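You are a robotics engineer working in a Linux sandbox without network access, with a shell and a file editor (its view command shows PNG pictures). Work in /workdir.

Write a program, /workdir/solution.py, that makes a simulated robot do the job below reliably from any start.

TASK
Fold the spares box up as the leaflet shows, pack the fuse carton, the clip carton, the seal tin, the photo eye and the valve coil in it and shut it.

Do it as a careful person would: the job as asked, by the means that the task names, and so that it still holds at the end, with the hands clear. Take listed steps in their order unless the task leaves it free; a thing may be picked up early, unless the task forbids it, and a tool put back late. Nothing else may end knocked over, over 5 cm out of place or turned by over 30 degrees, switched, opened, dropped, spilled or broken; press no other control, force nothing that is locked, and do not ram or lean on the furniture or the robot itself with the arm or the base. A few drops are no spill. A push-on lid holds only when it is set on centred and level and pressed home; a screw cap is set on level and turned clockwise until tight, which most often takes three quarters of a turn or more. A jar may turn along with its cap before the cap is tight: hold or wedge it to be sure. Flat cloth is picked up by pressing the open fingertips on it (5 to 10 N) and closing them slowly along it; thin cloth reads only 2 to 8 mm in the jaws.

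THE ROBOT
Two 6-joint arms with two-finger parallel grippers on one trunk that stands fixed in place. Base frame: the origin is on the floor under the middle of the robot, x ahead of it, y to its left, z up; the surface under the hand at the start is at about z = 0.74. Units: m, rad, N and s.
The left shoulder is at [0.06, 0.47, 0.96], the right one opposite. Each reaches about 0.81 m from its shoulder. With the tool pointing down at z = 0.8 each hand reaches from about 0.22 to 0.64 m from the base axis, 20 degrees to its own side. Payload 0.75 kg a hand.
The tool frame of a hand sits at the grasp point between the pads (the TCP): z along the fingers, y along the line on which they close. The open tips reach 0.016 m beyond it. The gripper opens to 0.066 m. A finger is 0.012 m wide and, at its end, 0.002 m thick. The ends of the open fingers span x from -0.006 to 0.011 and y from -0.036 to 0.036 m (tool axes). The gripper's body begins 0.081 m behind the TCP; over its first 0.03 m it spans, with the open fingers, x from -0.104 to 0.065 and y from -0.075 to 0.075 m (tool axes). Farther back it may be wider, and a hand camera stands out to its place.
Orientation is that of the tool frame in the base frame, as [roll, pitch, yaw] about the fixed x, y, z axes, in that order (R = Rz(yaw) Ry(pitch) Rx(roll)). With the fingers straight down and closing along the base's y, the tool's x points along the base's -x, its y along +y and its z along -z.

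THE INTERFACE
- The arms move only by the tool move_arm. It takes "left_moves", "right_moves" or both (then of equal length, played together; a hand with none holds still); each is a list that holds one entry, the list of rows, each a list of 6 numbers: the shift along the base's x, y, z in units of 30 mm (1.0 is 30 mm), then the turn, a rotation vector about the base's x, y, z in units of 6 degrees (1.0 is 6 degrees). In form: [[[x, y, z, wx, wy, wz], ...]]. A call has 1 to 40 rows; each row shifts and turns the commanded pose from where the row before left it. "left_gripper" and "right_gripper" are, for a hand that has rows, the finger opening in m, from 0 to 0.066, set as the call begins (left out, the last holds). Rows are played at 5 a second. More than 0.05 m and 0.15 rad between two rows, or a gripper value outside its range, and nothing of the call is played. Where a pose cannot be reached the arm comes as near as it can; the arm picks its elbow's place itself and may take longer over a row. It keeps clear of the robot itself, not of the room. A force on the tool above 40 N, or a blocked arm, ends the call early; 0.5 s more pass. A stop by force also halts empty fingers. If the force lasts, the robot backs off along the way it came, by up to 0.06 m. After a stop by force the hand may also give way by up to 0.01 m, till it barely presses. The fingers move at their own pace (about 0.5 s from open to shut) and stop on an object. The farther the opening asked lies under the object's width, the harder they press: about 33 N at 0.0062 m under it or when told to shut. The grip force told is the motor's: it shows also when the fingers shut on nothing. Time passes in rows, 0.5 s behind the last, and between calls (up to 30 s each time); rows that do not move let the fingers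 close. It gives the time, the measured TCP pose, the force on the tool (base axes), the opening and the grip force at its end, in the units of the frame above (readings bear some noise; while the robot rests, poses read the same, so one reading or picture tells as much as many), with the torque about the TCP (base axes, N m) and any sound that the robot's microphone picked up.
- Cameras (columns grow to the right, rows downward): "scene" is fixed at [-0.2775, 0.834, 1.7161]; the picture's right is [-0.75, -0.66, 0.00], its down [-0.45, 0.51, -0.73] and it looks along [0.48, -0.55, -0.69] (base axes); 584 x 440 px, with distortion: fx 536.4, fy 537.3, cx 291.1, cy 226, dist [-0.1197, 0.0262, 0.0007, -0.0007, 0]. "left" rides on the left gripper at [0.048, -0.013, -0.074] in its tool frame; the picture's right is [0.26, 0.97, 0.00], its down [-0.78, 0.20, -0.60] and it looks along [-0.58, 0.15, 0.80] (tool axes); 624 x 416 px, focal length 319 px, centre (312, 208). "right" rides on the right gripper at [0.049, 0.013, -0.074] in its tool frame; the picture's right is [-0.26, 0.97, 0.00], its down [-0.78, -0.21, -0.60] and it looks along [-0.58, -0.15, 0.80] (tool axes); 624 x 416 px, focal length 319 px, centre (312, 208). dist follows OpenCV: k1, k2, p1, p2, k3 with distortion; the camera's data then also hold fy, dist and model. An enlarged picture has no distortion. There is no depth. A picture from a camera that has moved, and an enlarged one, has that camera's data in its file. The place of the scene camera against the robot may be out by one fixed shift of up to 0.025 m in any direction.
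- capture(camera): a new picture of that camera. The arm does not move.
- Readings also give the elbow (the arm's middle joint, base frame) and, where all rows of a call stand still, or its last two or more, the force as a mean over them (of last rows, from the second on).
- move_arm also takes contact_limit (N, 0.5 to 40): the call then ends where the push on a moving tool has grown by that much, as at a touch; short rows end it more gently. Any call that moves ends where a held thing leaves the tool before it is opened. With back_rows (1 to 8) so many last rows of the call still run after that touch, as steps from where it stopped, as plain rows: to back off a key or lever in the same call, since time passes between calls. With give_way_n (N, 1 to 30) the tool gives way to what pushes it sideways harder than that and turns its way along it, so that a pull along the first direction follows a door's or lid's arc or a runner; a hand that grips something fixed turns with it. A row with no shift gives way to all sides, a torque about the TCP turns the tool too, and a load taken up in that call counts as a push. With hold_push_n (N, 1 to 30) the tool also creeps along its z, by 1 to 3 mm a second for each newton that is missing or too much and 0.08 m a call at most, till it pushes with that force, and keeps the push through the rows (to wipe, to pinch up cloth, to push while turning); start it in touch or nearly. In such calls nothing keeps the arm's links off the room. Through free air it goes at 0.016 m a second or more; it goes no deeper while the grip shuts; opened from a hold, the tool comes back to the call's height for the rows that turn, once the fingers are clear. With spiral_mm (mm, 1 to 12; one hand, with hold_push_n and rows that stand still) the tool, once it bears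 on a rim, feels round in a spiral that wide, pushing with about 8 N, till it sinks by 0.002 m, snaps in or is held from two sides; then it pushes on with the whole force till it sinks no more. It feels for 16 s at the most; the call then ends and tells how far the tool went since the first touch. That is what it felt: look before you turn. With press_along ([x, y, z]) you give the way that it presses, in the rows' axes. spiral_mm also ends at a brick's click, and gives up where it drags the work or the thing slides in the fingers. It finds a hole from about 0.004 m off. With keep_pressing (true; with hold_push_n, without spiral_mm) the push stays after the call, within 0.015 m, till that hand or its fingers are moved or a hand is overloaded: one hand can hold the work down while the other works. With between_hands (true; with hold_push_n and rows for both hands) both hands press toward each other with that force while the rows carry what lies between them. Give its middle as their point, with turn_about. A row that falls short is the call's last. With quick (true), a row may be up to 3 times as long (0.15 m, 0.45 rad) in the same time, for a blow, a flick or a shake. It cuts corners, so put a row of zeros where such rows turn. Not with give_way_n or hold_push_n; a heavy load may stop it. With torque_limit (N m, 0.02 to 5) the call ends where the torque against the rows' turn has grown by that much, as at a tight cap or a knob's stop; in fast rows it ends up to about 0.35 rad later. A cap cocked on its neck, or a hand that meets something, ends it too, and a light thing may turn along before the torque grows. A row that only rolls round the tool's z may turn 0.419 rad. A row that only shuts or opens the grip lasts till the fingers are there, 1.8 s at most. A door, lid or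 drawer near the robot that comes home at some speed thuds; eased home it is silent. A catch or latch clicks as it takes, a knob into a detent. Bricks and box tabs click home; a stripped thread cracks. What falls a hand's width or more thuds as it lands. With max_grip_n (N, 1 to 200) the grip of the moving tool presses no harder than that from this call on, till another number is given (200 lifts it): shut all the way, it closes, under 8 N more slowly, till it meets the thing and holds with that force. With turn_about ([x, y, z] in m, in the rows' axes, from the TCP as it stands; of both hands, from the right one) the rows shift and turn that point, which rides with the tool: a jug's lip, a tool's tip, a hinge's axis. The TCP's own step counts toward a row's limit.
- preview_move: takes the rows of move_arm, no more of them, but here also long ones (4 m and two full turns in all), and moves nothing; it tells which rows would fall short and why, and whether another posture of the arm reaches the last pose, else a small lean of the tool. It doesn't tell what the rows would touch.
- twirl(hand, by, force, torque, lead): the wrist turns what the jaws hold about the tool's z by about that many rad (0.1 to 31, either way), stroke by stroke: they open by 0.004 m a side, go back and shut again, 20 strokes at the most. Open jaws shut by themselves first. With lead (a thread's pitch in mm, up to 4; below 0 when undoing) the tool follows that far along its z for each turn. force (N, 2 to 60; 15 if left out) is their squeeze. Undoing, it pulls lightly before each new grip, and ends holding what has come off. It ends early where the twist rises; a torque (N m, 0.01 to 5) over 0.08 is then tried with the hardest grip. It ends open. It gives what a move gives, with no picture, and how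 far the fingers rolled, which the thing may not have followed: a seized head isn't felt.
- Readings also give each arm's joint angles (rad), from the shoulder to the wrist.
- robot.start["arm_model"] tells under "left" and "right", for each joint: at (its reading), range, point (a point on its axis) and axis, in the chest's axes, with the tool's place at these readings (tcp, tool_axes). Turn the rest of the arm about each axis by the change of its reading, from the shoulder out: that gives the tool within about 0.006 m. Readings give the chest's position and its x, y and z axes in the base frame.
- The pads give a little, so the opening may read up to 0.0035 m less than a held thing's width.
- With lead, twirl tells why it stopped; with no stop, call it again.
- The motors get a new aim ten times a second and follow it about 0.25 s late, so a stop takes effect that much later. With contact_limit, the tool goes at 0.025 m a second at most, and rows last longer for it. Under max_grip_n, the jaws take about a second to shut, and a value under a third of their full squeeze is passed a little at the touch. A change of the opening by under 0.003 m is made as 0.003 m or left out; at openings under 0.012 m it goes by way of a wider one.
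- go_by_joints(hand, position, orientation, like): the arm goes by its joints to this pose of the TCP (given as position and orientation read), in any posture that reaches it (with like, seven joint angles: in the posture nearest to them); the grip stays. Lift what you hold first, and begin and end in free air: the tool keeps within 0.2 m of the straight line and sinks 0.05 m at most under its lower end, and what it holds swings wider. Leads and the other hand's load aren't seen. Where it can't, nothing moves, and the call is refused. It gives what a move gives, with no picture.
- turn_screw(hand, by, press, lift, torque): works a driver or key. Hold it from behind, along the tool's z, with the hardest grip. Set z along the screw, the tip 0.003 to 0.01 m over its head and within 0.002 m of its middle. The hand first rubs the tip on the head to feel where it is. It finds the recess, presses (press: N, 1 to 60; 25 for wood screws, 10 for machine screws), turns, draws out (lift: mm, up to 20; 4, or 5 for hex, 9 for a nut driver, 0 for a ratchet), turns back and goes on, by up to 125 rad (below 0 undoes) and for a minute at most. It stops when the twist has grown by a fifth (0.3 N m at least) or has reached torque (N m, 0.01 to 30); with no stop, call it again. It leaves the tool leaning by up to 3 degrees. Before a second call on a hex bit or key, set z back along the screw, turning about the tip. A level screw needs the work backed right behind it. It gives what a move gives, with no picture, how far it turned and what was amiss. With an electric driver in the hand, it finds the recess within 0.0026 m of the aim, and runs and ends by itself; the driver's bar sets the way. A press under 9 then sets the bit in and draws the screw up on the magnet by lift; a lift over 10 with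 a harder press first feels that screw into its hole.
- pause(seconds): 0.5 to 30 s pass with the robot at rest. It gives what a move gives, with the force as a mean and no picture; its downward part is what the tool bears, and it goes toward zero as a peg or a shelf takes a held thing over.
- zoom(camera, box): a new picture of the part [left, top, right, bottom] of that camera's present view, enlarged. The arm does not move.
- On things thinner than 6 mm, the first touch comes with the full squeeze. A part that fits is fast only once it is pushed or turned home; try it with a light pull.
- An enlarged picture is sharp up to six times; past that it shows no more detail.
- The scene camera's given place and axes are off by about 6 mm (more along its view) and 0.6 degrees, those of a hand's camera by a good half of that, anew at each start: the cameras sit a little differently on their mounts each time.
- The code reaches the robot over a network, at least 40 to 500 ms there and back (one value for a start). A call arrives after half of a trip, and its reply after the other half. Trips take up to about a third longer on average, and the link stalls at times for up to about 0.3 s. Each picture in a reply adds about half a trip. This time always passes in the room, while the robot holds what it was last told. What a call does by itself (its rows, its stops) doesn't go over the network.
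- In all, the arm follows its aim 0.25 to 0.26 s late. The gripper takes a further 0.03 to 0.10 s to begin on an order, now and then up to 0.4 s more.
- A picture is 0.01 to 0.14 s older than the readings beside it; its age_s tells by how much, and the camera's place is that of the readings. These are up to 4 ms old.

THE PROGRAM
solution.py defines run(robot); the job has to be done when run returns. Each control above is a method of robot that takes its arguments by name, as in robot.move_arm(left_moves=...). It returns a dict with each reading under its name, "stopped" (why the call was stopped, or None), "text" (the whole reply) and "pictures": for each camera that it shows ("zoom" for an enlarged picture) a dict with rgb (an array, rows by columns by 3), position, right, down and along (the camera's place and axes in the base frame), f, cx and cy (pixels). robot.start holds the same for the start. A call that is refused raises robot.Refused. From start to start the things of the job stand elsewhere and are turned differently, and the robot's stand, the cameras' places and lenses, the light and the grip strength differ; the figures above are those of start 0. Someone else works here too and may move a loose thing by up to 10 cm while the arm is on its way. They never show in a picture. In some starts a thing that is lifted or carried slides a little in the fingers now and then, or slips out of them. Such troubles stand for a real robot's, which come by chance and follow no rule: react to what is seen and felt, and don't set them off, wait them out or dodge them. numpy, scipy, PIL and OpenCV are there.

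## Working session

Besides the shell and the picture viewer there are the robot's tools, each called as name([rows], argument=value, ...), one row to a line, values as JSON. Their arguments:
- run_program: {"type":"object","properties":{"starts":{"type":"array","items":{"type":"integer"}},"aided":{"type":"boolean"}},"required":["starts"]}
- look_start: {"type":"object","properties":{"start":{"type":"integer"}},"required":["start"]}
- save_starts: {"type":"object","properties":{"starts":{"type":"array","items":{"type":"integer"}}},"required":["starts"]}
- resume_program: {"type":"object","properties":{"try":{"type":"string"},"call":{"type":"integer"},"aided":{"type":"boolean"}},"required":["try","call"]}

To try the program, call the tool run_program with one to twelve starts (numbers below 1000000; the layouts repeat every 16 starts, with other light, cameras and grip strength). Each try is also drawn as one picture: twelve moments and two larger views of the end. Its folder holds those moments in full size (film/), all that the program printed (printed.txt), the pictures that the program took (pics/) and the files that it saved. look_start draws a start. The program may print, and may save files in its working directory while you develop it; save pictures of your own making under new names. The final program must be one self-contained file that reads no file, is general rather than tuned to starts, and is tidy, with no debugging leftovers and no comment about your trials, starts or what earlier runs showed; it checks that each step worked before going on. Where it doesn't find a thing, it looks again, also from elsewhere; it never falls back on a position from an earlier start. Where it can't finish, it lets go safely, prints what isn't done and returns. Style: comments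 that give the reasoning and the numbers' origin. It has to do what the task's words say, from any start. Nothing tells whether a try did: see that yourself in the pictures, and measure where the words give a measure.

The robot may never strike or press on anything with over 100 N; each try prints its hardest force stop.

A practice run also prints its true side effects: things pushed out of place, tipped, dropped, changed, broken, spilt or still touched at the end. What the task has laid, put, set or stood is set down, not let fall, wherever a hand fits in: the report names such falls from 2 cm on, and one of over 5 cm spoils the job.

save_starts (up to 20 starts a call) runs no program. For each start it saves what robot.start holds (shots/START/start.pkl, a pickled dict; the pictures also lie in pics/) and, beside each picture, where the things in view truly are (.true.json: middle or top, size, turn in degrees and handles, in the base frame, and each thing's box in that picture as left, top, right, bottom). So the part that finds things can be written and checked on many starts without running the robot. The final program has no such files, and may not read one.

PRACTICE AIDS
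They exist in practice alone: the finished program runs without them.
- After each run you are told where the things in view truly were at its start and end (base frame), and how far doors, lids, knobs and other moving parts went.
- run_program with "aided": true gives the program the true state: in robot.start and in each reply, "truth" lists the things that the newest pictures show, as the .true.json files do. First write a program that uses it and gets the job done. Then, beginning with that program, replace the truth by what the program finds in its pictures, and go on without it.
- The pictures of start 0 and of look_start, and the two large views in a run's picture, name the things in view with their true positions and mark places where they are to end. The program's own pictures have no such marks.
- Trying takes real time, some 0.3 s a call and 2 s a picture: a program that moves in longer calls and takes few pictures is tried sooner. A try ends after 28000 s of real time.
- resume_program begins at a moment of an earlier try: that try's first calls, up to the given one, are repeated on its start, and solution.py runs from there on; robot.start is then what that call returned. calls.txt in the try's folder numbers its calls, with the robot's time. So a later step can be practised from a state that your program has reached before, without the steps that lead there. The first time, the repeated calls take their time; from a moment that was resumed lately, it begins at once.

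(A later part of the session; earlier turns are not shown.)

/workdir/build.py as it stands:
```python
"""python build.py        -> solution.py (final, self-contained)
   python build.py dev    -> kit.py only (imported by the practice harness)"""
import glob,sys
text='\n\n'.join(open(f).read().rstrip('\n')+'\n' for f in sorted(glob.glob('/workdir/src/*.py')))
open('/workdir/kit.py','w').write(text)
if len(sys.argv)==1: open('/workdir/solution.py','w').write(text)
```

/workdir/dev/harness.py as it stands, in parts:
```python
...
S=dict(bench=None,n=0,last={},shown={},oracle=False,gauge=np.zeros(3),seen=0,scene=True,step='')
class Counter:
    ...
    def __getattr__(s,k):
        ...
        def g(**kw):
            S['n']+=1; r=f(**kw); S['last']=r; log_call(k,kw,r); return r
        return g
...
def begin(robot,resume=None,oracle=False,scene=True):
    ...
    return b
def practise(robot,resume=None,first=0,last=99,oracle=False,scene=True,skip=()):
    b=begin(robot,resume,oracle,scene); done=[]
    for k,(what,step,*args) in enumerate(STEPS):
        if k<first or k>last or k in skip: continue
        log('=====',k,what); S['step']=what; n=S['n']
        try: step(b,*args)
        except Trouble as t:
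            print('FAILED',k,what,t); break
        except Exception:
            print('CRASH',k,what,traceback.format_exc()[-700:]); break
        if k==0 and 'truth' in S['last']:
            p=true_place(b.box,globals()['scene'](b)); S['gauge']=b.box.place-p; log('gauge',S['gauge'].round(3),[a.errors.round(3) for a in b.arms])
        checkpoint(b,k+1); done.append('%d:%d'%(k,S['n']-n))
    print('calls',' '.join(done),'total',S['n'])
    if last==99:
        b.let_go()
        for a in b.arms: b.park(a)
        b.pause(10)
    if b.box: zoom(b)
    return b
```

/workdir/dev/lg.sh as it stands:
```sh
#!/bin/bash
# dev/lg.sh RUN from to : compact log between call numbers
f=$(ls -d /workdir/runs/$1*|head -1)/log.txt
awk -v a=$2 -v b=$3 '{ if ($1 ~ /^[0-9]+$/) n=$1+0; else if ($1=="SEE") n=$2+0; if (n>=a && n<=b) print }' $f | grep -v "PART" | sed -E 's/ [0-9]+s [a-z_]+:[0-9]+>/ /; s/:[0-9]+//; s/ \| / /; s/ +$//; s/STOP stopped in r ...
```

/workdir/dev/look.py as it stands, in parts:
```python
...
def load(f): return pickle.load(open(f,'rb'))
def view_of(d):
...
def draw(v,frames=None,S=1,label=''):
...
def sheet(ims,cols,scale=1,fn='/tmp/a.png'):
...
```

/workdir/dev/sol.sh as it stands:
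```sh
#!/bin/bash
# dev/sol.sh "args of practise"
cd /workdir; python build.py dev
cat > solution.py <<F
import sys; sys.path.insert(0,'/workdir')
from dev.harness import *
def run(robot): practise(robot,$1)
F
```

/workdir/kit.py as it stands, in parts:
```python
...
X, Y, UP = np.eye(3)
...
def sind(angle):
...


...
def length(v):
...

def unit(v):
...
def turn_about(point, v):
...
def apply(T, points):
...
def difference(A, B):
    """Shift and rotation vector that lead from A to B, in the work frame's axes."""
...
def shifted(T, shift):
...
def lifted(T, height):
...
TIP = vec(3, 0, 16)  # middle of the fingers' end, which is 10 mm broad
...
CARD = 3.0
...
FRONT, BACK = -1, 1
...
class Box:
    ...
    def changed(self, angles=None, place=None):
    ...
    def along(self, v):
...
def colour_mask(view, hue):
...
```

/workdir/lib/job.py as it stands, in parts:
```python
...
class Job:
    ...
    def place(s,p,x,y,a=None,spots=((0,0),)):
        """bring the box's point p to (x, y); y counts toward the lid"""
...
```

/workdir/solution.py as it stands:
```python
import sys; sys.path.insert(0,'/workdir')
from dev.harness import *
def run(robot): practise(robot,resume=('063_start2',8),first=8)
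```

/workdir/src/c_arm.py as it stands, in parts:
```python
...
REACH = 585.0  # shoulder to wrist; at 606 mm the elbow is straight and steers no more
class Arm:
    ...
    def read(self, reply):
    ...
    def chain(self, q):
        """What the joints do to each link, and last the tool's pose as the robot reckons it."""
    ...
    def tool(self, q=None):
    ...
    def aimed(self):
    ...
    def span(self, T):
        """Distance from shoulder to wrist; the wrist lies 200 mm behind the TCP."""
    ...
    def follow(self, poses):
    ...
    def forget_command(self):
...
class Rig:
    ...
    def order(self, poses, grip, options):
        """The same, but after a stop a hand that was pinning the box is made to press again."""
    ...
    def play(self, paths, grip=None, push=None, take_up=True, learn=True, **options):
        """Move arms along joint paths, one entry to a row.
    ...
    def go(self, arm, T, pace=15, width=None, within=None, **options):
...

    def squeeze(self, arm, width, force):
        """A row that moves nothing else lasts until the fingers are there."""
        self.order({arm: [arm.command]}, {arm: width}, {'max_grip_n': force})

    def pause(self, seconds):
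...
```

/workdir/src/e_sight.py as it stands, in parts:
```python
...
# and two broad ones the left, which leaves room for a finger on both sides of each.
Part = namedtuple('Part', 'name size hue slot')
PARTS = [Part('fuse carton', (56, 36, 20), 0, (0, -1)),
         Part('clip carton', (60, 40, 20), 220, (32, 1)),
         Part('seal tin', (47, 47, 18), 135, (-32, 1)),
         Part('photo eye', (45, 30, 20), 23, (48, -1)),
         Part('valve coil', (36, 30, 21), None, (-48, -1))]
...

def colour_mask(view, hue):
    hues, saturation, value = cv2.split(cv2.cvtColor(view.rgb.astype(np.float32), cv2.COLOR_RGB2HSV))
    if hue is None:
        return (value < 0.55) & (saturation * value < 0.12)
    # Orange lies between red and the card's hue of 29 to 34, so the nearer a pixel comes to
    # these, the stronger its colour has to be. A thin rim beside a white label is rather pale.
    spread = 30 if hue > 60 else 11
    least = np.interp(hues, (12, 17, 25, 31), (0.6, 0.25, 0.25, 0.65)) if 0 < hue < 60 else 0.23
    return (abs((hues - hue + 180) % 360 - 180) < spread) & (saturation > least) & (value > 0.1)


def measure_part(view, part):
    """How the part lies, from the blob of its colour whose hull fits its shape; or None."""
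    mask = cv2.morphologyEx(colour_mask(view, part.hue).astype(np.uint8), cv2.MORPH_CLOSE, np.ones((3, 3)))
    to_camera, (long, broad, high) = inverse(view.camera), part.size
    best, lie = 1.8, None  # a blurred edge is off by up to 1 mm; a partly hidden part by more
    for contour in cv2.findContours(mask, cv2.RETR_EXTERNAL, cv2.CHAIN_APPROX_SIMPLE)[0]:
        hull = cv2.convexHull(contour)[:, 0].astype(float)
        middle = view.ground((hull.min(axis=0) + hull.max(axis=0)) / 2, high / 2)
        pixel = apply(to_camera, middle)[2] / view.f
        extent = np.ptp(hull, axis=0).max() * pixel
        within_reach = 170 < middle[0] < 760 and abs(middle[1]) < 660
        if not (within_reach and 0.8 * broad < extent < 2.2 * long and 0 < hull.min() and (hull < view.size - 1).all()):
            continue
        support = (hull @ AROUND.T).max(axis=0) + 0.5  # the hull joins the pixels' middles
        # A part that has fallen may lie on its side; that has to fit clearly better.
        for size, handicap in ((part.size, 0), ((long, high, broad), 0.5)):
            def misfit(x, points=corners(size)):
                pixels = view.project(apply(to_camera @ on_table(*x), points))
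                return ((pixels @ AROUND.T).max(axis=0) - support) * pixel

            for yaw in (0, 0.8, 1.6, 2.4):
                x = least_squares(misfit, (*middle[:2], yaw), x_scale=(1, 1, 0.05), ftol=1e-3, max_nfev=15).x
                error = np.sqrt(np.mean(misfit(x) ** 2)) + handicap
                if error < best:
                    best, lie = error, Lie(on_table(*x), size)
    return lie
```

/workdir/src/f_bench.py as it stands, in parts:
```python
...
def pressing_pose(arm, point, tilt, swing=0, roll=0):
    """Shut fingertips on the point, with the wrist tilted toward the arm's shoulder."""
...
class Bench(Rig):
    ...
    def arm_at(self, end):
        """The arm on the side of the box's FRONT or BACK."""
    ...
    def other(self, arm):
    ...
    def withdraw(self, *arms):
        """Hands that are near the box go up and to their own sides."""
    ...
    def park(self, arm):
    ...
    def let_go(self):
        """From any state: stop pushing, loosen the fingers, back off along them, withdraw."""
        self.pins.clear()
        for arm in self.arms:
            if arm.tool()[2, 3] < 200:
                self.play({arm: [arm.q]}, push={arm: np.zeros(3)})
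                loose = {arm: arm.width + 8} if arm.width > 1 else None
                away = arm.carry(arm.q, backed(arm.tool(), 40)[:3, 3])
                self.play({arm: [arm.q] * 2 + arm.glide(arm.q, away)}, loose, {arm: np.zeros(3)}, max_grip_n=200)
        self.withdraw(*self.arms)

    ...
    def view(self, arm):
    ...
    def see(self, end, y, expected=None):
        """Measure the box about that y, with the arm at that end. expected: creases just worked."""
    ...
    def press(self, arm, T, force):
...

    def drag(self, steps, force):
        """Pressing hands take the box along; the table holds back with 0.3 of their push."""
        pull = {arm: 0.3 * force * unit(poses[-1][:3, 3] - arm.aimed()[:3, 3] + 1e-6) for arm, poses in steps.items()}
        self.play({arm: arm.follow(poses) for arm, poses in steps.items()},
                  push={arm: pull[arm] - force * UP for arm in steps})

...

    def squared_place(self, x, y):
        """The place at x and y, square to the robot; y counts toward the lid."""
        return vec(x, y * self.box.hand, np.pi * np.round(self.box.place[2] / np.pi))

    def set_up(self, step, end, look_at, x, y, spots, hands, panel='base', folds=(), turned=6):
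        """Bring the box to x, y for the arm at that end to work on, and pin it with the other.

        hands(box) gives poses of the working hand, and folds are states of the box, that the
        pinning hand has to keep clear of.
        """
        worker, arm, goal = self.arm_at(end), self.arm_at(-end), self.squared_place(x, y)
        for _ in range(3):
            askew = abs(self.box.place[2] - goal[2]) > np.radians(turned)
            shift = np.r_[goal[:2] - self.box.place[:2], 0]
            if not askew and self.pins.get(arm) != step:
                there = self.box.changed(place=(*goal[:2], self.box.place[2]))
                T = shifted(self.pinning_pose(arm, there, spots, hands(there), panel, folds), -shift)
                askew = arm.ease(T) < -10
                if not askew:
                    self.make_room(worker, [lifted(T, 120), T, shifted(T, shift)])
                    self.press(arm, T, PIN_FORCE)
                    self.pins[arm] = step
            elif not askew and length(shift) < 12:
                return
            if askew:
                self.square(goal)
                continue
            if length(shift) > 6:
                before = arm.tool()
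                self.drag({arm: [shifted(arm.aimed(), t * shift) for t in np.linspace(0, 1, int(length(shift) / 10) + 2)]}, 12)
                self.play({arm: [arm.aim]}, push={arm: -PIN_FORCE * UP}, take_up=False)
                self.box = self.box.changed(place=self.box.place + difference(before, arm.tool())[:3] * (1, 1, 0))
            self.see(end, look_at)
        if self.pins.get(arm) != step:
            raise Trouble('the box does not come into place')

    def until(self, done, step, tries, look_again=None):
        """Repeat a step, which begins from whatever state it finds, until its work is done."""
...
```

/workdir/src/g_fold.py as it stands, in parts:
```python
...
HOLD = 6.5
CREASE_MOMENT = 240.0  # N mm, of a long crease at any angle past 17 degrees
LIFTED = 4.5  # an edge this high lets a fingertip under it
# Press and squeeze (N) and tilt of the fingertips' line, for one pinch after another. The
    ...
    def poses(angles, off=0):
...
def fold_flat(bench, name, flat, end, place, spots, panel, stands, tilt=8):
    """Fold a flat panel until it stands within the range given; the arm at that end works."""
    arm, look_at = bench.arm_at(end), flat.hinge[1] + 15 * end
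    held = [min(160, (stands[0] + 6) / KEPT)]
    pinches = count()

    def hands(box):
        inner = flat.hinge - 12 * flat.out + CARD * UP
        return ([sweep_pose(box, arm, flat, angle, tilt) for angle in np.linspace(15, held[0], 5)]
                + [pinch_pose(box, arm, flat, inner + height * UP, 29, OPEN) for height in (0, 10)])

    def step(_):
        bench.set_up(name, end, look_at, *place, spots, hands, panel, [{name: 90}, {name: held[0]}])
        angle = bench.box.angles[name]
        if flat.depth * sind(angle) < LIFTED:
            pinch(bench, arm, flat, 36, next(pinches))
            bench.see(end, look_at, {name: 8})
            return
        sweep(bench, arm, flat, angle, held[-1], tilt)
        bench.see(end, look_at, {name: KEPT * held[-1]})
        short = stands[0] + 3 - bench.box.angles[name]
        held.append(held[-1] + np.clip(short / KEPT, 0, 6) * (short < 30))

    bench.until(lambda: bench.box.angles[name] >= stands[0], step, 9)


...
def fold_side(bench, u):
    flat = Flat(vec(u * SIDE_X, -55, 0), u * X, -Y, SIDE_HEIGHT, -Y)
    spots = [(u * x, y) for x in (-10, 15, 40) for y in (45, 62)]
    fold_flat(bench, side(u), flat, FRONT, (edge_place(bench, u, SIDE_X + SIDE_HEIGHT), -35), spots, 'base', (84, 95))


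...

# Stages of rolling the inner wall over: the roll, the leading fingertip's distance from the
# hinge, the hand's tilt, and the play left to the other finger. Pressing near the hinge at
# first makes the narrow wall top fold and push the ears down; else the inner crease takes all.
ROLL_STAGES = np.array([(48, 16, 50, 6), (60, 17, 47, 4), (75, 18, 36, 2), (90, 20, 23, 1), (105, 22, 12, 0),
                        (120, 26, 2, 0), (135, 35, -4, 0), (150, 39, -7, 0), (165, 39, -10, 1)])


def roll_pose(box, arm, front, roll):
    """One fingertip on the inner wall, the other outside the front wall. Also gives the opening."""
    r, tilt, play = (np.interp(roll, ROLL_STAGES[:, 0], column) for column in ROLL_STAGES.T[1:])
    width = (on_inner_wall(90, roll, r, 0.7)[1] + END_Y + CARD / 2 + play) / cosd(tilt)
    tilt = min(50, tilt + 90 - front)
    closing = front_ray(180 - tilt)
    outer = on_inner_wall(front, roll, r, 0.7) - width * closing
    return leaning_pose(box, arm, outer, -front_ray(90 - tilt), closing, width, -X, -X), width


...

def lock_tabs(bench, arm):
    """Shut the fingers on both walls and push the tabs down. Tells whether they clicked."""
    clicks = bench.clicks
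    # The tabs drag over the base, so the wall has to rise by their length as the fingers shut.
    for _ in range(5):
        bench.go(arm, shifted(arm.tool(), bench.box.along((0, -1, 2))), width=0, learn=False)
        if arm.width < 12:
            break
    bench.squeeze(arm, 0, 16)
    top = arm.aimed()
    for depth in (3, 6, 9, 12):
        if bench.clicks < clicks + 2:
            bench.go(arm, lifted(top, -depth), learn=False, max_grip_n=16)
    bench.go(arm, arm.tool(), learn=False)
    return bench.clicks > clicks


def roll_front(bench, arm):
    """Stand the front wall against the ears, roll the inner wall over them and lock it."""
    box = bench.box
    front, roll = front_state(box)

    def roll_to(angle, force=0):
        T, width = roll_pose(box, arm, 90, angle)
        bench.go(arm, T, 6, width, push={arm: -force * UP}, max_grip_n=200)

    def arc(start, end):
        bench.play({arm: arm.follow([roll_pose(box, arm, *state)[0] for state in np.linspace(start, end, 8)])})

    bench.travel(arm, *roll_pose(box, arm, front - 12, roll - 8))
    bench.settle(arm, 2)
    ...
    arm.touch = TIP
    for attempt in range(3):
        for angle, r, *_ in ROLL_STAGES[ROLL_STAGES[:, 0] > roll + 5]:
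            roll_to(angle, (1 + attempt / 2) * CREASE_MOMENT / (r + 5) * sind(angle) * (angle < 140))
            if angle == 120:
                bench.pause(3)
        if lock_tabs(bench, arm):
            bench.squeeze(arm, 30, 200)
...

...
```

```bash
cd /workdir; dev/lg.sh 063 185 252 150 | grep -v pause; dev/lg.sh 063 292 302 150
```

```text
186 travel r [87,-56,8,152,-55,5] e4.6 w66/0 F[-8,-7,1]
187 pinch r [87,-56,10,153,-56,6] e2.5 w66/0 F[-8,-7,2]
188 pinch r [92,-53,14,158,-53,12] e4.6 w66/0 F[-4,-3,-2]
189 pinch r [87,-55,9,153,-55,6] e3.3 w66/0 F[8,7,-2]
190 pinch r [89,-55,2,155,-55,-1] e1.3 w66/0 F[0,0,6] B=(362,-40,741,3,0)
191 pinch r [82,-57,3,147,-56,0] e1.8 w66/0 F[14,8,1] B=(361,-40,741,3,0)
192 pinch r [81,-58,3,147,-57,0] e2.8 w66/0 F[15,10,13]
193 pinch r [81,-59,3,146,-58,0] e4.0 w65/9 F[11,6,15] B=(360,-41,741,2,0)
194 pinch r [81,-57,2,145,-57,3] e2.9 w63/10 F[11,8,20] fs=3 B=(359,-41,741,2,0)
195 pinch r [81,-57,3,144,-57,8] e2.5 w63/10 F[12,6,21] fs=8
196 pinch r [80,-57,2,143,-57,11] e3.6 w63/13 F[12,8,20] fs=12
197 pinch r [81,-57,2,142,-57,15] e3.6 w62/13 F[12,8,19] fs=16
199 pinch r [81,-55,3,125,-55,14] e10.9 w45/0 F[2,0,24] fs=2 B=(358,-41,741,2,0)
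200 pinch r [87,-59,6,131,-58,18] e6.7 w46/0 F[-2,-1,-2]
201 pinch r [84,-59,18,150,-59,18] e4.3 w66/0 F[-8,-6,1] B=(358,-42,741,2,0)
202 travel r [-34,-153,230,32,-156,222] e3.4 w66/0 F[-4,-5,-2]
  SEE 204 ok [359.1 -38.4   2. ] err [ 1.1 -1.   0. ] far side 2(2)
206 travel r [90,-54,10,156,-54,7] e1.8 w66/0 F[-6,-7,2]
207 pinch r [90,-56,12,156,-56,8] e1.4 w66/0 F[-7,-7,2]
208 pinch r [88,-55,8,154,-55,4] e3.9 w66/0 F[8,7,-3]
209 pinch r [87,-56,9,153,-56,5] e3.8 w66/0 F[6,6,-4]
210 pinch r [92,-53,6,158,-53,3] e5.1 w66/0 F[0,-2,2]
211 pinch r [83,-52,3,149,-51,-1] e3.6 w66/0 F[12,7,4]
212 pinch r [83,-52,2,149,-51,-1] e3.9 w66/0 F[9,5,18]
213 pinch r [83,-52,2,148,-51,-1] e3.6 w65/10 F[9,6,20]
214 pinch r [82,-53,2,144,-53,2] e3.0 w62/12 F[10,6,18] fs=5 B=(355,-43,741,1,0)
215 pinch r [82,-54,2,144,-54,6] e2.7 w62/12 F[11,8,18] fs=9
216 pinch r [82,-54,2,143,-54,9] e3.4 w61/16 F[12,8,18] fs=14
217 pinch r [82,-53,2,142,-53,14] e3.1 w61/15 F[12,8,18] fs=18
219 pinch r [82,-54,3,141,-54,18] e2.7 w61/14 F[13,9,17] fs=22
220 pinch r [87,-57,3,137,-57,19] e3.5 w52/8 F[12,6,16] B=(352,-45,741,-1,0)
221 pinch r [87,-56,7,132,-56,21] e4.5 w47/0 F[0,2,-5] fs=7 B=(350,-45,741,-1,0)
222 pinch r [87,-55,22,153,-56,23] e6.6 w66/0 F[-6,-7,1]
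223 travel r [-32,-152,231,33,-154,224] e5.9 w66/0 F[-4,-4,-1]
  SEE 225 ok [349.7 -42.1  -1.1] err [-0.4 -1.   0. ] far side 7(7)
227 travel r [88,-52,11,153,-52,2] e4.0 w66/0 F[-7,-6,2]
228 sweep r [86,-54,9,151,-54,0] e3.1 w66/0 F[9,7,-2]
229 sweep r [84,-55,10,150,-56,1] e2.0 w66/0 F[9,8,-4]
230 sweep r [85,-56,11,150,-56,1] e1.7 w66/0 F[4,4,-3]
231 sweep r [-1,-54,39,64,-54,31] e8.6 w66/0 F[4,1,9] fs=137 ffe=-4 fbe=-4 B=(348,-46,741,-2,0)
233 sweep r [51,-55,54,116,-55,45] e6.2 w66/0 F[-7,-6,1] fs=82 ffe=0 fbe=0
234 travel r [-28,-157,233,38,-155,227] e7.2 w66/0 F[-4,-3,-1]
  SEE 236 ok [348.2 -43.3  -2. ] err [ 0.3 -0.9  0. ] far side 82(82)
238 drag l [-6,70,5] e2.5 w0/24 F[0,-6,6] B=(357,-40,741,-2,0)
239 set_up l [-6,71,4] e2.7 w0/23 F[3,-7,11]
240 travel r [-24,-153,230,42,-151,224] e6.9 w66/0 F[-4,-5,-2]
  SEE 242 ok [356.7 -36.1  -2.2] err [ 0.6 -0.4  0.2]
244 travel r [44,-54,52,109,-54,43] e3.0 w66/0 F[-5,-4,1] B=(356,-40,741,-2,0)
245 sweep r [44,-54,52,109,-54,43] e1.9 w66/0 F[-6,-5,1]
246 sweep r [0,-55,35,65,-55,26] e9.4 w66/0 F[5,4,14] fs=142 ffe=-13 fbe=-13 B=(356,-39,741,-2,0)
248 sweep r [50,-58,48,115,-58,39] e4.3 w66/0 F[-7,-6,0] fs=86 ffe=-10 fbe=-10
249 travel r [-23,-158,227,42,-155,221] e2.8 w66/0 F[-5,-4,-3] B=(355,-39,741,-2,0)
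  SEE 251 ok [355.8 -36.2  -2.5] err [ 0.7 -1.1 -0.1] far side 87(86) far back ear 0(-10)
CKPT 3 call 252
===== 3 fold up the near side
  SEE 292 ok [406.9 -38.   -3.3] err [ 0.3 -0.6  0. ] near side 14(14)
294 travel r [-152,-58,1,-87,-57,11] e3.1 w66/0 F[-2,-4,2]
295 sweep r [-149,-56,3,-84,-56,12] e1.2 w66/0 F[-3,-4,1]
296 sweep r [-60,-55,27,5,-54,36] e4.4 w66/2 F[-8,-9,17] ns=141 nfe=-11 nbe=-11 B=(411,-40,741,-2,0)
297 sweep pause ns=146 nfe=-27 nbe=-27 B=(412,-40,741,-2,0)
298 sweep r [-115,-53,38,-50,-53,47] e1.9 w66/0 F[3,7,-3] ns=86 nfe=-11 nbe=-11
299 travel r [-24,-153,226,41,-149,219] e5.0 w66/0 F[-5,-4,-1] B=(412,-40,741,-3,0)
  SEE 301 ok [412.5 -35.7  -2.6] err [ 1.5 -0.3 -0. ] near side 86(86) near back ear 0(-11)
CKPT 4 call 302
===== 4 turn in the near back ear
```

```bash
cd /workdir; dev/lg.sh 064 578 720 140 | grep -v "pause\|^[0-9]* pinch"
```

```text
579 travel l [-120,483,241,-113,418,243] e3.2 w66/0 F[5,-1,0]
580 travel r [1,89,112] e5.8 w0/26 F[6,8,-2] fw=90
581 travel r [-40,-305,255,-32,-371,253] e11.7 w66/0 F[4,1,1] fw=0
582 travel r [-3,-32,11] e4.9 w0/23 F[-4,-4,2] fw=90
583 press r [0,-33,13] e3.7 w0/22 F[-5,-4,0]
584 press r [1,-30,14] e1.5 w0/23 F[1,2,-3]
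585 press r [-2,-30,3] e2.2 w0/23 F[0,0,14] B=(384,-66,741,-6,0)
586 travel l [-4,201,13] e4.2 w0/26 F[-4,4,3]
587 press l [2,202,15] e2.8 w0/26 F[1,-1,-3]
588 press l [-3,201,4] e3.6 w0/26 F[-1,3,20]
589 drag l [-36,205,4] e4.7 w0/25 F[8,-2,6] | r [-16,-28,2] e7.2 w0/23 F[5,3,6] B=(370,-62,741,-3,0)
590 withdraw l [2,256,106] e3.0 w0/26 F[5,-4,-2] | r [3,-107,107] e3.2 w0/23 F[4,4,-1] fw=0 B=(370,-62,742,-3,0)
591 travel r [1,-150,106] e2.0 w0/23 F[4,4,-2]
592 travel r [-30,-143,227,35,-142,218] e4.6 w66/0 F[-5,-4,-2]
  SEE 594 ok [370.3 -57.9  -3.1] err [ 1.2 -0.4  0. ] wall top 95(79)
596 travel l [-13,284,105] e1.5 w0/25 F[4,-3,-2]
597 travel l [-78,482,242,-75,416,245] e5.2 w66/0 F[0,0,-2] fw=90
598 travel r [-21,167,13] e6.8 w0/26 F[-4,-9,2] fw=0
599 press r [-14,162,7] e8.3 w0/26 F[6,13,-3]
600 press r [-15,164,12] e2.8 w0/26 F[4,9,-3]
601 press r [-18,160,1] e6.1 w0/26 F[-5,-13,20]
602 travel l [33,354,216,-33,351,224] e3.0 w66/0 F[-5,2,-2] B=(370,-61,742,-3,0)
  SEE 604 ok [370.9 -58.2  -3. ] err [ 1.9 -0.8  0.2]
606 travel l [142,254,9,84,254,12] e1.4 w58/0 F[-7,4,2]
625 travel l [135,290,104,77,286,100] e1.9 w58/0 F[8,-5,-2]
626 travel l [33,353,219,-32,350,225] e2.8 w66/0 F[6,-2,0]
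  SEE 628 ok [375.5 -52.    0.9] err [1.6 0.1 0.2] far wing 5(6)
630 travel l [144,254,10,86,255,14] e3.4 w58/0 F[-7,4,2]
647 travel l [137,284,106,79,281,101] e1.7 w58/0 F[7,-4,-1]
648 travel l [39,349,220,-26,351,226] e3.8 w66/0 F[8,-3,-1]
  SEE 650 ok [380.4 -47.8   4.6] err [ 1.1 -0.5  0. ] far wing 8(9)
652 drag r [-23,144,3] e10.7 w0/26 F[5,11,5] B=(378,-66,742,5,0)
653 set_up r [-23,144,3] e10.6 w0/25 F[1,3,10] B=(378,-67,742,5,0)
654 travel l [43,348,218,-22,354,224] e2.4 w66/0 F[6,-3,0]
  SEE 656 ok [378.8 -63.1   5.6] err [ 1.1 -0.1  0.3]
658 travel l [140,254,4,75,254,13] e2.6 w66/0 F[-6,3,2]
659 sweep l [140,255,3,75,255,12] e3.3 w66/0 F[7,-2,-2]
660 sweep l [139,253,2,74,253,11] e1.3 w66/0 F[8,-4,-3]
661 sweep l [60,254,18,-5,254,27] e3.9 w66/0 F[2,-1,6] fw=152 B=(382,-65,742,8,0)
663 sweep l [105,253,35,40,253,44] e3.0 w66/0 F[-6,3,1] fw=91
664 travel l [46,348,220,-19,355,226] e2.3 w66/0 F[5,-4,0]
  SEE 666 ok [382.7 -60.9   8.1] err [ 1.1 -0.4  0.1] far wing 92(91)
CKPT 11 call 667
===== 11 crease the flap
668 travel l [3,494,243,-7,429,245] e3.8 w66/0 F[5,0,0]
669 travel r [-15,78,109] e4.6 w0/26 F[3,7,-3] fw=90
670 travel r [-112,-295,243,-123,-360,243] e3.9 w66/0 F[4,2,1] fw=91
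671 travel r [-3,-33,11] e6.4 w0/26 F[-4,-4,3] fw=90
672 press r [-1,-31,14] e1.8 w0/26 F[-4,-5,1]
673 press r [-1,-31,2] e2.6 w0/26 F[-8,-9,16] B=(383,-64,741,8,0)
674 travel l [-3,203,18] e4.9 w0/24 F[-4,4,2] fw=91
675 press l [0,202,16] e2.4 w0/24 F[-4,4,2]
676 press l [1,199,4] e1.6 w0/24 F[-4,5,16]
677 drag l [2,199,4] e4.6 w0/24 F[-7,0,14] | r [-25,-30,2] e4.8 w0/25 F[8,3,5] B=(382,-64,741,7,0)
678 withdraw l [2,255,104] e2.7 w0/24 F[6,-5,-2] | r [5,-107,107] e5.0 w0/26 F[5,4,-2] B=(382,-64,742,7,0)
679 travel r [-1,-151,105] e2.2 w0/26 F[5,4,0]
680 travel r [-30,-145,227,36,-143,217] e3.0 w66/0 F[-4,-4,-2]
  SEE 682 ok [381.7 -59.7   7.4] err [ 0.6  0.2 -0.1] wall top 95(79)
684 travel l [16,284,106] e2.4 w0/24 F[5,-4,-1]
685 travel l [1,490,241,-8,425,244] e6.6 w66/0 F[0,-1,-3] fw=90
686 travel r [-105,-293,247,-113,-358,246] e4.3 w66/0 F[4,1,2] fw=91
687 travel r [-3,-33,12] e5.4 w0/24 F[-5,-5,1] fw=90
688 press r [-1,-30,14] e1.6 w0/24 F[-3,-4,0]
689 press r [0,-31,3] e1.6 w0/24 F[-4,-4,12] B=(382,-64,741,7,0)
690 travel l [-1,202,17] e3.1 w0/26 F[-4,4,1] fw=91
691 press l [1,202,15] e2.6 w0/26 F[-4,3,2]
692 press l [-2,203,4] e3.5 w0/26 F[-2,2,19]
693 drag l [-1,202,4] e4.8 w0/26 F[-11,5,19] | r [-24,-32,3] e4.7 w0/24 F[8,5,6] B=(380,-64,741,7,0)
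694 withdraw l [2,256,105] e1.9 w0/26 F[5,-4,-2] | r [5,-107,106] e4.2 w0/24 F[6,5,-2] B=(380,-64,742,7,0)
695 travel r [0,-149,106] e1.9 w0/24 F[4,4,-2]
696 travel r [-31,-145,228,34,-144,218] e2.7 w66/0 F[-5,-3,-2]
  SEE 698 ok [380.5 -60.1   6.5] err [ 0.4 -0.1 -0.2] wall top 95(79)
700 travel l [15,286,105] e1.8 w0/26 F[4,-4,-2]
701 travel l [-6,490,240,-15,424,243] e7.2 w66/0 F[0,-1,-4] fw=90
702 travel r [-99,-295,242,-106,-361,241] e3.8 w66/0 F[4,2,1] fw=91
703 travel r [-4,-32,8] e8.3 w0/24 F[-4,-4,1] fw=90
704 press r [1,-32,14] e2.8 w0/24 F[-1,-1,-3]
705 press r [-5,-33,2] e5.8 w0/24 F[-1,-2,20] B=(380,-64,741,7,0)
706 travel l [0,202,15] e2.2 w0/26 F[-4,4,1] fw=91
707 press l [-1,202,4] e2.5 w0/26 F[-3,2,17] B=(381,-64,741,7,0)
708 drag l [-1,203,3] e3.6 w0/26 F[-6,0,14] | r [-24,-32,3] e4.9 w0/24 F[8,3,6] B=(379,-65,741,6,0)
709 withdraw l [0,258,106] e2.4 w0/26 F[3,-4,-3] | r [2,-108,105] e0.8 w0/24 F[4,4,-2] B=(378,-64,742,6,0)
710 travel r [-2,-151,104] e2.8 w0/24 F[4,4,-2]
711 travel r [-29,-144,228,36,-143,219] e3.7 w66/0 F[-4,-4,-1]
  SEE 713 ok [378.5 -60.6   5.8] err [ 0.5 -0.2 -0.1] wall top 95(79)
  TROUBLE ('the box does not come into place',) ['fold_flat', 'until:1216', 'step:1333', 'set_up:1207']
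715 let_go l [7,260,106] e0.0 w0/25 F[2,-2,-2]
716 let_go l [4,264,145] e2.3 w0/26 F[4,-3,-1]
717 travel r [-37,-140,219,29,-145,211] e9.0 w66/0 F[-5,-4,-1]
  SEE 719 ok [378.8 -60.6   5.9] err [0.2 0.  0. ] wall top 95(79) inner wall 94(100)
```

```bash
cd /workdir; dev/lg.sh 064 930 965 140 | head -32; ls runs/064_start2/data | grep view | awk -F_ '$1>=940 && $1<=975' | tr '\n' ' '; cat > dev/v.py <<'E'
"""show saved views (with optional mask of hue): python dev/v.py RUN n1,n2 [hue] """
import sys; sys.path.insert(0,'/workdir')
from dev.look import *
ims=[]
for n in sys.argv[2].split(','):
    d=load(glob.glob('runs/%s*/data/%03d_view.pkl'%(sys.argv[1],int(n)))[0]); v=view_of(d); ims.append(draw(v,label=n))
    if len(sys.argv)>3:
        m=colour_mask(v,eval(sys.argv[3])); im=ims[-1]//2; im[m]=(0,255,255); ims.append(im)
sheet(ims,2 if len(ims)<5 else 3,1 if len(ims)<5 else .8)
E

```

```text
931 travel r [-94,-429,216,-96,-494,209] e5.3 w66/0 F[5,-1,0] fw=91
934 travel r [14,-491,74,-19,-434,73] e5.7 w66/0 F[-4,0,2] fw=90
937 pick_up r [12,-490,34,-18,-432,34] e4.0 w66/0 F[1,0,3]
938 pick_up r [16,-491,34,-15,-433,33] e0.6 w66/0 F[-4,0,2]
939 pick_up r [15,-492,9,-15,-434,9] e0.9 w66/0 F[1,0,2]
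940 pick_up r [6,-476,7,-8,-450,7] e1.9 w29/10 F[0,0,5]
941 move_part r [9,-475,78,-5,-449,78] e1.5 w29/10 F[0,0,-4]
942 move_part r [67,-33,71,38,-34,72] e10.6 w29/10 F[-7,-9,-1]
943 move_part r [66,-35,72,37,-35,72] e10.3 w29/10 F[8,11,-2]
944 move_part r [65,-33,79,35,-33,79] e2.7 w29/10 F[9,11,-3]
945 move_part r [62,-33,79,33,-33,79] e2.6 w29/10 F[7,8,-3]
946 move_part r [63,-32,27,34,-32,27] e6.0 w29/10 F[2,1,2]
947 move_part r [63,-33,23,34,-33,24] e2.6 w29/10 F[-7,-8,1]
948 move_part r [65,-31,24,36,-31,23] e3.9 w29/10 F[-1,-1,2]
949 move_part r [59,-35,17,30,-35,17] e5.8 w29/10 F[0,2,1]
950 move_part r [64,-32,12,35,-32,12] e1.8 w29/10 F[-7,-7,2]
951 move_part r [64,-32,12,35,-32,12] e2.2 w29/10 F[-2,-3,2]
952 move_part r [62,-32,12,32,-32,12] e1.5 w29/10 F[4,4,-2]
953 move_part r [62,-33,9,32,-33,9] e2.0 w29/10 F[6,9,0]
954 move_part r [67,-35,9,30,-35,9] e3.2 w37/0 F[4,6,-2]
955 move_part r [67,-32,80,29,-33,80] e5.7 w37/0 F[0,0,-3]
956 move_part r [81,-31,84,15,-31,85] e2.0 w66/0 F[0,-2,-3]
959 travel r [-49,-26,222,-31,-89,213] e3.8 w66/0 F[-3,-6,-1]
962 travel r [-99,-95,217,-81,-158,210] e2.0 w66/0 F[-2,-4,-1]
965 withdraw r [-97,-158,216,-86,-223,211] e2.3 w66/0 F[3,5,1]
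958_view.pkl 961_view.pkl 964_view.pkl 968_view.pkl 972_view.pkl 975_view.pkl 
```

```bash
cd /workdir; python dev/v.py 064 958,961 23
```

```text
(no output)
```

View /tmp/a.png

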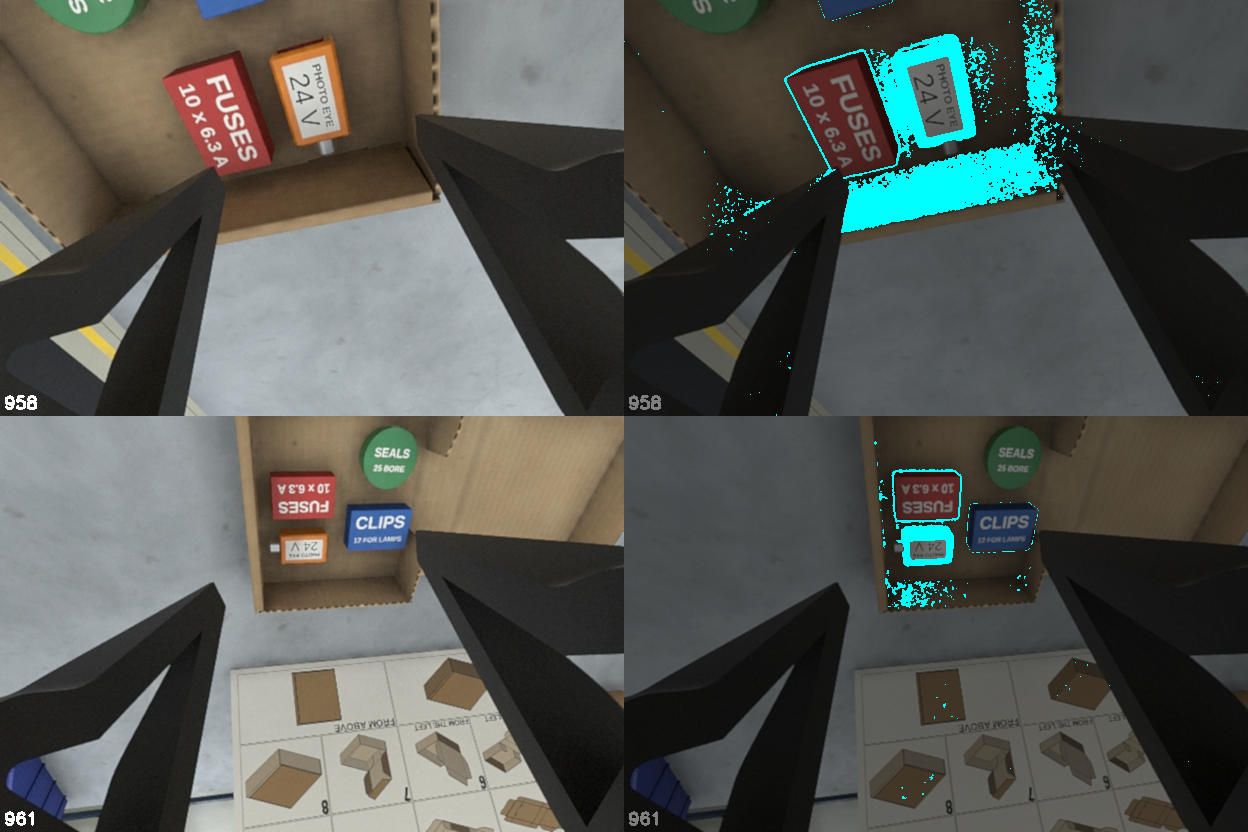

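```bash
cd /workdir; python - <<'E'
s=open('src/e_sight.py').read()
a=s.index("def colour_mask"); b=s.index("def measure_part")
s=s[:a]+'''def colour_mask(view, hue):
    hues, saturation, value = cv2.split(cv2.cvtColor(view.rgb.astype(np.float32), cv2.COLOR_RGB2HSV))

    def near(hue, spread):
        return (abs((hues - hue + 180) % 360 - 180) < spread) & (saturation > 0.23) & (value > 0.1)

    if hue is None:
        return (value < 0.55) & (saturation * value < 0.12)
    if hue != ORANGE:
        return near(hue, 11 if hue == RED else 30)
    # The nearer a pixel comes to the card's hue of 31, the stronger its colour has to be.
    # Where red blurs into card it makes orange, too.
    return (near(hue, 11) & (saturation * value * (31 - hues) > 2.4)
            & (cv2.dilate(near(RED, 11).astype(np.uint8), np.ones((5, 5))) == 0))


'''+s[b:]
s=s.replace("Part = namedtuple('Part', 'name size hue slot')","Part = namedtuple('Part', 'name size hue slot')\nRED, ORANGE, GREEN, BLUE = 0, 23, 135, 220")
s=s.replace("(56, 36, 20), 0,","(56, 36, 20), RED,").replace("(60, 40, 20), 220,","(60, 40, 20), BLUE,").replace("(47, 47, 18), 135,","(47, 47, 18), GREEN,").replace("(45, 30, 20), 23,","(44, 30, 20), ORANGE,")
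open('src/e_sight.py','w').write(s)

s=open('src/c_arm.py').read()
s=s.replace('''    def squeeze(self, arm, width, force):''','''    def relax(self, arm):
        """Stop pushing: the arm is ordered to where it is."""
        arm.forget_command()
        arm.sent = arm.q + arm.bias
        self.order({arm: [arm.chain(arm.sent)[-1]]}, {}, {})

    def squeeze(self, arm, width, force):''')
open('src/c_arm.py','w').write(s)

s=open('src/f_bench.py').read()
s=s.replace("                self.play({arm: [arm.q]}, push={arm: np.zeros(3)})\n","                self.relax(arm)\n")
a=s.index("    def drag("); b=s.index("    def squared_place")
s=s[:a]+'''    def drag(self, steps, forces):
        """Pressing hands take the box along; the table holds back with 0.3 of their push."""
        ways = {arm: unit(poses[-1][:3, 3] - arm.aimed()[:3, 3] + 1e-6) for arm, poses in steps.items()}
        self.play({arm: arm.follow(poses) for arm, poses in steps.items()},
                  push={arm: forces[arm] * (0.3 * ways[arm] - UP) for arm in steps})

    def square(self, goal):
        """Both hands press the blank, on base and lid, and bring it to the goal."""
        start = self.box.place
        spots = {self.arm_at(FRONT): (0, -30, CARD), self.arm_at(BACK): (0, 200, CARD)}

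        def pressing(arm, share):
            point = self.box.changed(place=start + share * (goal - start)).point(spots[arm])
            tilts = np.arange(5, 61, 5)
            spans = [-arm.span(pressing_pose(arm, point, tilt)) for tilt in tilts]
            return pressing_pose(arm, point, np.interp(45 - REACH, spans, tilts))

        # A hand that hardly moves is the pivot. Pressing hard, it would brake the other.
        ways = {arm: length(difference(pressing(arm, 0), pressing(arm, 1))[:3]) + 1 for arm in spots}
        forces = {arm: 7 + 11 * way / max(ways.values()) for arm, way in ways.items()}
        for arm in self.arms:
            self.park(arm)
        for arm in spots:
            self.press(arm, pressing(arm, 0), forces[arm])
        shares = np.linspace(0, 1, int(max(ways.values()) / 8) + 3)[1:]
        self.drag({arm: [lifted(pressing(arm, share), 1) for share in shares] for arm in spots}, forces)
        self.box = self.box.changed(place=goal)
        self.withdraw(*self.arms)
        self.see(FRONT, -60)

'''+s[b:]
s=s.replace("folds=(), turned=6):","folds=(), turned=9):")
s=s.replace("            shift = np.r_[goal[:2] - self.box.place[:2], 0]\n","            shift = self.box.changed(place=goal).point(look_at * Y) - self.box.point(look_at * Y)\n")
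s=s.replace("there = self.box.changed(place=(*goal[:2], self.box.place[2]))","there = self.box.changed(place=self.box.place + shift)")
s=s.replace('''                self.drag({arm: [shifted(arm.aimed(), t * shift) for t in np.linspace(0, 1, int(length(shift) / 10) + 2)]}, 12)
''','''                shares = np.linspace(0, 1, int(length(shift) / 10) + 2)
                self.drag({arm: [shifted(arm.aimed(), share * shift) for share in shares]}, {arm: 15})
''')
open('src/f_bench.py','w').write(s)

s=open('src/g_fold.py').read()
a=s.index("# Stages of rolling"); b=s.index("def roll_pose(")
s=s[:a]+'''# Stages of rolling the inner wall over: the roll, the leading fingertip's distance from the
# hinge, the hand's tilt, the play left to the other finger, and the downward push. The
# fingertip's drag picks the crease that gives. Sliding toward the hinge it bends the inner
# one, which shuts the ears in; sliding away it folds the narrow wall top down on them.
ROLL_STAGES = np.array([(48, 39, 50, 6, 0), (60, 39, 47, 4, 0), (75, 39, 36, 2, 0), (90, 32, 23, 1, 2),
                        (105, 24, 12, 0, 5), (120, 23, 2, 0, 7), (135, 34, -4, 0, 5), (150, 39, -7, 0, 0),
                        (162, 39, -10, 1, 0)])


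'''+s[b:]
s=s.replace("for column in ROLL_STAGES.T[1:])","for column in ROLL_STAGES.T[1:4])")
a=s.index("def lock_tabs("); b=s.index("def roll_front(")
s=s[:a]+'''def lock_tabs(bench, arm):
    """Shut the fingers on both walls and push the tabs down. Tells whether they clicked.

    The tabs drag over the base, so the inner wall has to rise by their length before it can
    drop into the slots. Rocking the hand shifts it against the front wall either way.
    """
    clicks = bench.clicks

    def rocked(T, angle):
        return turn_about(apply(T, TIP), np.radians(angle) * bench.box.hand * bench.box.along(X)) @ T

    for _ in range(6):
        if arm.width > 12:
            bench.go(arm, shifted(rocked(arm.tool(), 3), bench.box.along((0, -1, 1))), width=0, learn=False)
    bench.squeeze(arm, 0, 16)
    top = arm.aimed()
    for depth in (3, 6, 9, 12):
        if bench.clicks < clicks + 2:
            bench.go(arm, lifted(rocked(top, -depth), -depth), learn=False, max_grip_n=16)
    bench.relax(arm)
    return bench.clicks > clicks


'''+s[b:]
s=s.replace('''        for angle, r, *_ in ROLL_STAGES[ROLL_STAGES[:, 0] > roll + 5]:
            roll_to(angle, (1 + attempt / 2) * CREASE_MOMENT / (r + 5) * sind(angle) * (angle < 140))
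            if angle == 120:
                bench.pause(3)
''','''        for angle, *_, force in ROLL_STAGES[ROLL_STAGES[:, 0] > roll + 5]:
            roll_to(angle, (1 + attempt / 2) * force)
            if angle == 150:
                bench.pause(3)
''')
s=s.replace("CREASE_MOMENT = 240.0  # N mm, of a long crease at any angle past 17 degrees\n","")
s=s.replace("'base', (84, 95))","'base', (86, 95))")
s=s.replace("bench.until(lambda: bench.box.angles[name] >= stands[0], step, 9)","bench.until(lambda: bench.box.angles[name] >= stands[0] + 2 - len(held), step, 10)")
open('src/g_fold.py','w').write(s)
E
python build.py dev; python dev/parts.py 060 063 064; python dev/v.py 064 958,961 23
```

```text
fuse carton 70 px,rms,rms free,size,offset,found: median [ 1.   0.7  0.4 55.9 35.5 19.7  0.5  1.8  1. ] found 0.9 max rms 10.8
seal tin 73 px,rms,rms free,size,offset,found: median [ 1.2  0.7  0.4 47.8 47.5 14.9 -1.7  1.   1. ] found 0.78 max rms 23.6
photo eye 64 px,rms,rms free,size,offset,found: median [ 1.2  0.8  0.5 44.6 30.1 18.2 -5.5  2.2  1. ] found 0.77 max rms 18.6
clip carton 105 px,rms,rms free,size,offset,found: median [ 1.8  1.2  0.6 50.8 38.7 21.9  1.2 -1.7  1. ] found 0.9 max rms 28.5
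valve coil 31 px,rms,rms free,size,offset,found: median [ 1.1  0.9  0.6 36.1 29.4 18.9 -4.5  0.1  1. ] found 0.87 max rms 2.2
```

View /tmp/a.png

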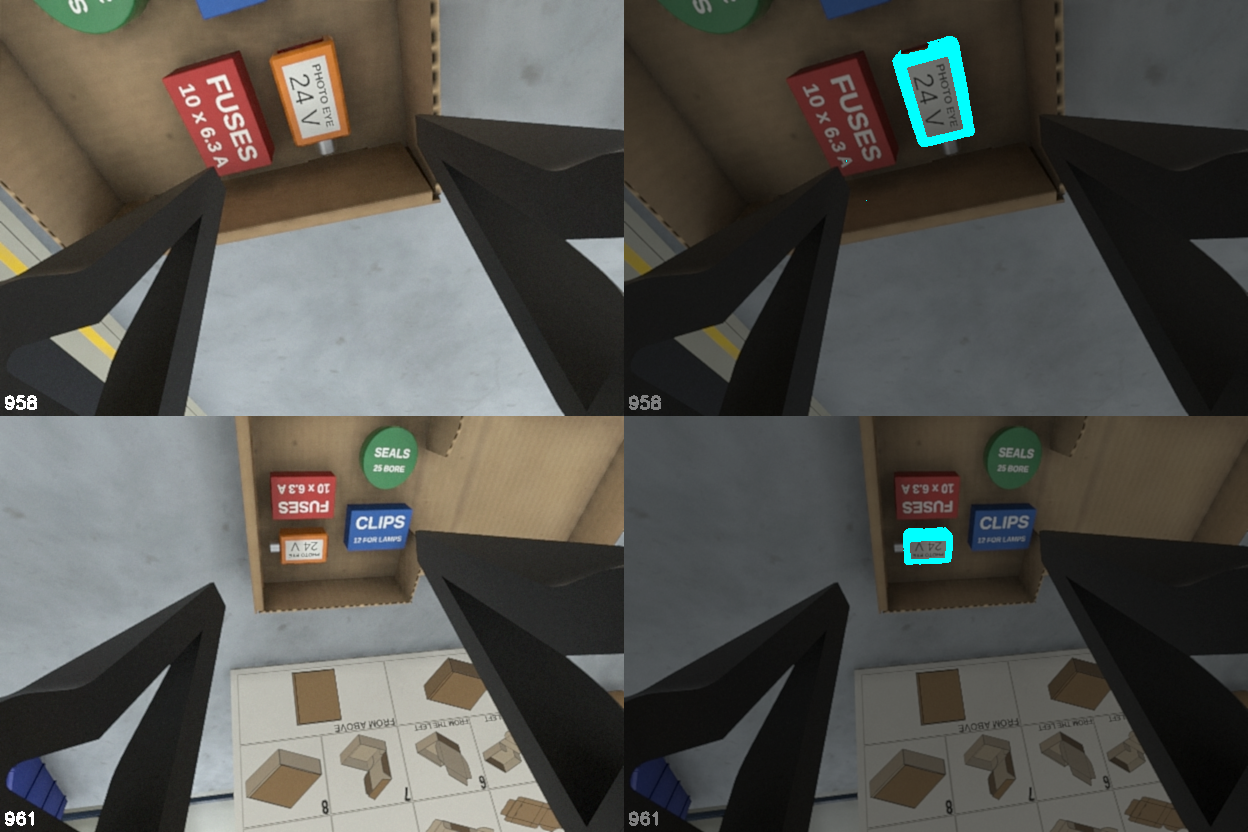

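```bash
cd /workdir; python - <<'E'
s=open('dev/harness.py').read()
s=s.replace("            S['n']+=1; r=f(**kw)","            if S['n']>S.get('cap',1e9): S['cap']=1e9; raise RuntimeError('call cap')\n            S['n']+=1; r=f(**kw)")
s=s.replace("skip=()):","skip=(),cap=200):").replace("S['step']=what; n=S['n']","S['step']=what; n=S['n']; S['cap']=n+cap; t0=time.time()")
s=s.replace("    print('calls',","    S['cap']=1e9; print('real %.0f s'%(time.time()-T0),'calls',").replace("b=begin(robot,resume,oracle,scene); done=[]","b=begin(robot,resume,oracle,scene); done=[]; T0=time.time()")
open('dev/harness.py','w').write(s)
E
dev/sol.sh "resume=('064_start2',16),first=16"
```

```text
(no output)
```

resume_program(try="064_start2", call=930, aided=true)

```text
start 2: the program ran to its end; ended at 2053 s after 185 calls; force stops 1, the hardest at 40 N; side effects: none; picture: runs/065_start2/film.png
truly, at the start (base frame, m): spares box middle [0.397, -0.009, 0.741], turned 2.0 degrees; fuse carton middle [0.383, -0.287, 0.75], turned -97.0 degrees; spares box inside top [0.397, -0.008, 0.743], turned 2.0 degrees; clip carton middle [0.562, 0.375, 0.75], turned 79.0 degrees; seal tin middle [0.538, -0.311, 0.749], turned -177.0 degrees; photo eye middle [0.584, -0.224, 0.75], turned 178.0 degrees; valve coil middle [0.451, 0.382, 0.751], turned 46.0 degrees; spares box left front ear middle [0.279, -0.122, 0.741], turned to -0.0 degrees (shut 90.0, open 0.0); spares box wall top middle [0.403, -0.147, 0.741], turned to -0.0 degrees (shut 90.0, open 0.0); spares box front wall middle [0.402, -0.117, 0.741], turned to -0.0 degrees (shut 90.0, open 0.0); spares box inner wall middle [0.404, -0.177, 0.741], turned to -0.0 degrees (shut 90.0, open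 0.0); spares box left back ear middle [0.27, 0.093, 0.741], turned to 0.0 degrees (shut 90.0, open 0.0); spares box left side middle [0.274, -0.014, 0.741], turned to 0.0 degrees (shut 90.0, open 0.0); spares box back wall middle [0.393, 0.099, 0.741], turned to -0.0 degrees (shut 90.0, open 0.0); spares box left lid wing middle [0.276, 0.2, 0.741], turned to 0.0 degrees (shut 90.0, open 0.0); spares box lid middle [0.388, 0.202, 0.741], turned to 0.0 degrees (shut 90.0, open 0.0)
truly, at the end (base frame, m): spares box middle [0.378, -0.019, 0.741], turned 6.0 degrees; fuse carton middle [0.381, -0.052, 0.753], turned -84.0 degrees; spares box inside top [0.378, -0.018, 0.743], turned 6.0 degrees; clip carton middle [0.405, 0.027, 0.753], turned 96.0 degrees; seal tin middle [0.343, 0.021, 0.752], turned 93.0 degrees; photo eye middle [0.43, -0.052, 0.753], turned -84.0 degrees; valve coil middle [0.335, -0.061, 0.754], turned -86.0 degrees; spares box wall top middle [0.386, -0.098, 0.795], turned to 87.5 degrees (shut 90.0, open 0.0); spares box left front ear middle [0.318, -0.104, 0.768], turned to 89.6 degrees (shut 90.0, open 0.0); spares box front wall middle [0.386, -0.101, 0.768], turned to 89.5 degrees (shut 90.0, open 0.0); spares box inner wall middle [0.385, -0.094, 0.769], turned to 91.7 degrees (shut 90.0, open 0.0); spares box lid flap middle [0.385, -0.089, 0.774], turned to 87.9 degrees (shut 90.0, open 0.0); spares box back wall middle [0.37, 0.063, 0.768], turned to 87.6 degrees (shut 90.0, open 0.0); spares box right front ear middle [0.453, -0.091, 0.768], turned to 89.6 degrees (shut 90.0, open 0.0); spares box left back ear middle [0.303, 0.052, 0.768], turned to 89.4 degrees (shut 90.0, open 0.0); spares box right back ear middle [0.437,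 0.065, 0.768], turned to 89.4 degrees (shut 90.0, open 0.0)
truly, parts that move: spares box left front ear turns from 90 (shut) to 0 (open) degrees: -0 at the start, -0 to 107.8 on the way, 89.6 at the end; spares box wall top turns from 90 (shut) to 0 (open) degrees: -0 at the start, -0.4 to 97.3 on the way, 87.5 at the end; spares box front wall turns from 90 (shut) to 0 (open) degrees: -0 at the start, -0.1 to 91.4 on the way, 89.5 at the end; spares box inner wall turns from 90 (shut) to 0 (open) degrees: -0 at the start, -0.1 to 111 on the way, 91.7 at the end; spares box left back ear turns from 90 (shut) to 0 (open) degrees: 0 at the start, 0 to 95.7 on the way, 89.4 at the end; spares box left side turns from 90 (shut) to 0 (open) degrees: 0 at the start, 0 to 90 on the way, 89.4 at the end; spares box back wall turns from 90 (shut) to 0 (open) degrees: -0 at the start, -0 to 90.7 on the way, 87.6 at the end; spares box left lid wing turns from 90 (shut) to 0 (open) degrees: 0 at the start, 0 to 159.3 on the way, 93.6 at the end
FAILED 18 shut the lid the left arm cannot reach that far
real 326 s calls 16:50 17:33 total 1110
```

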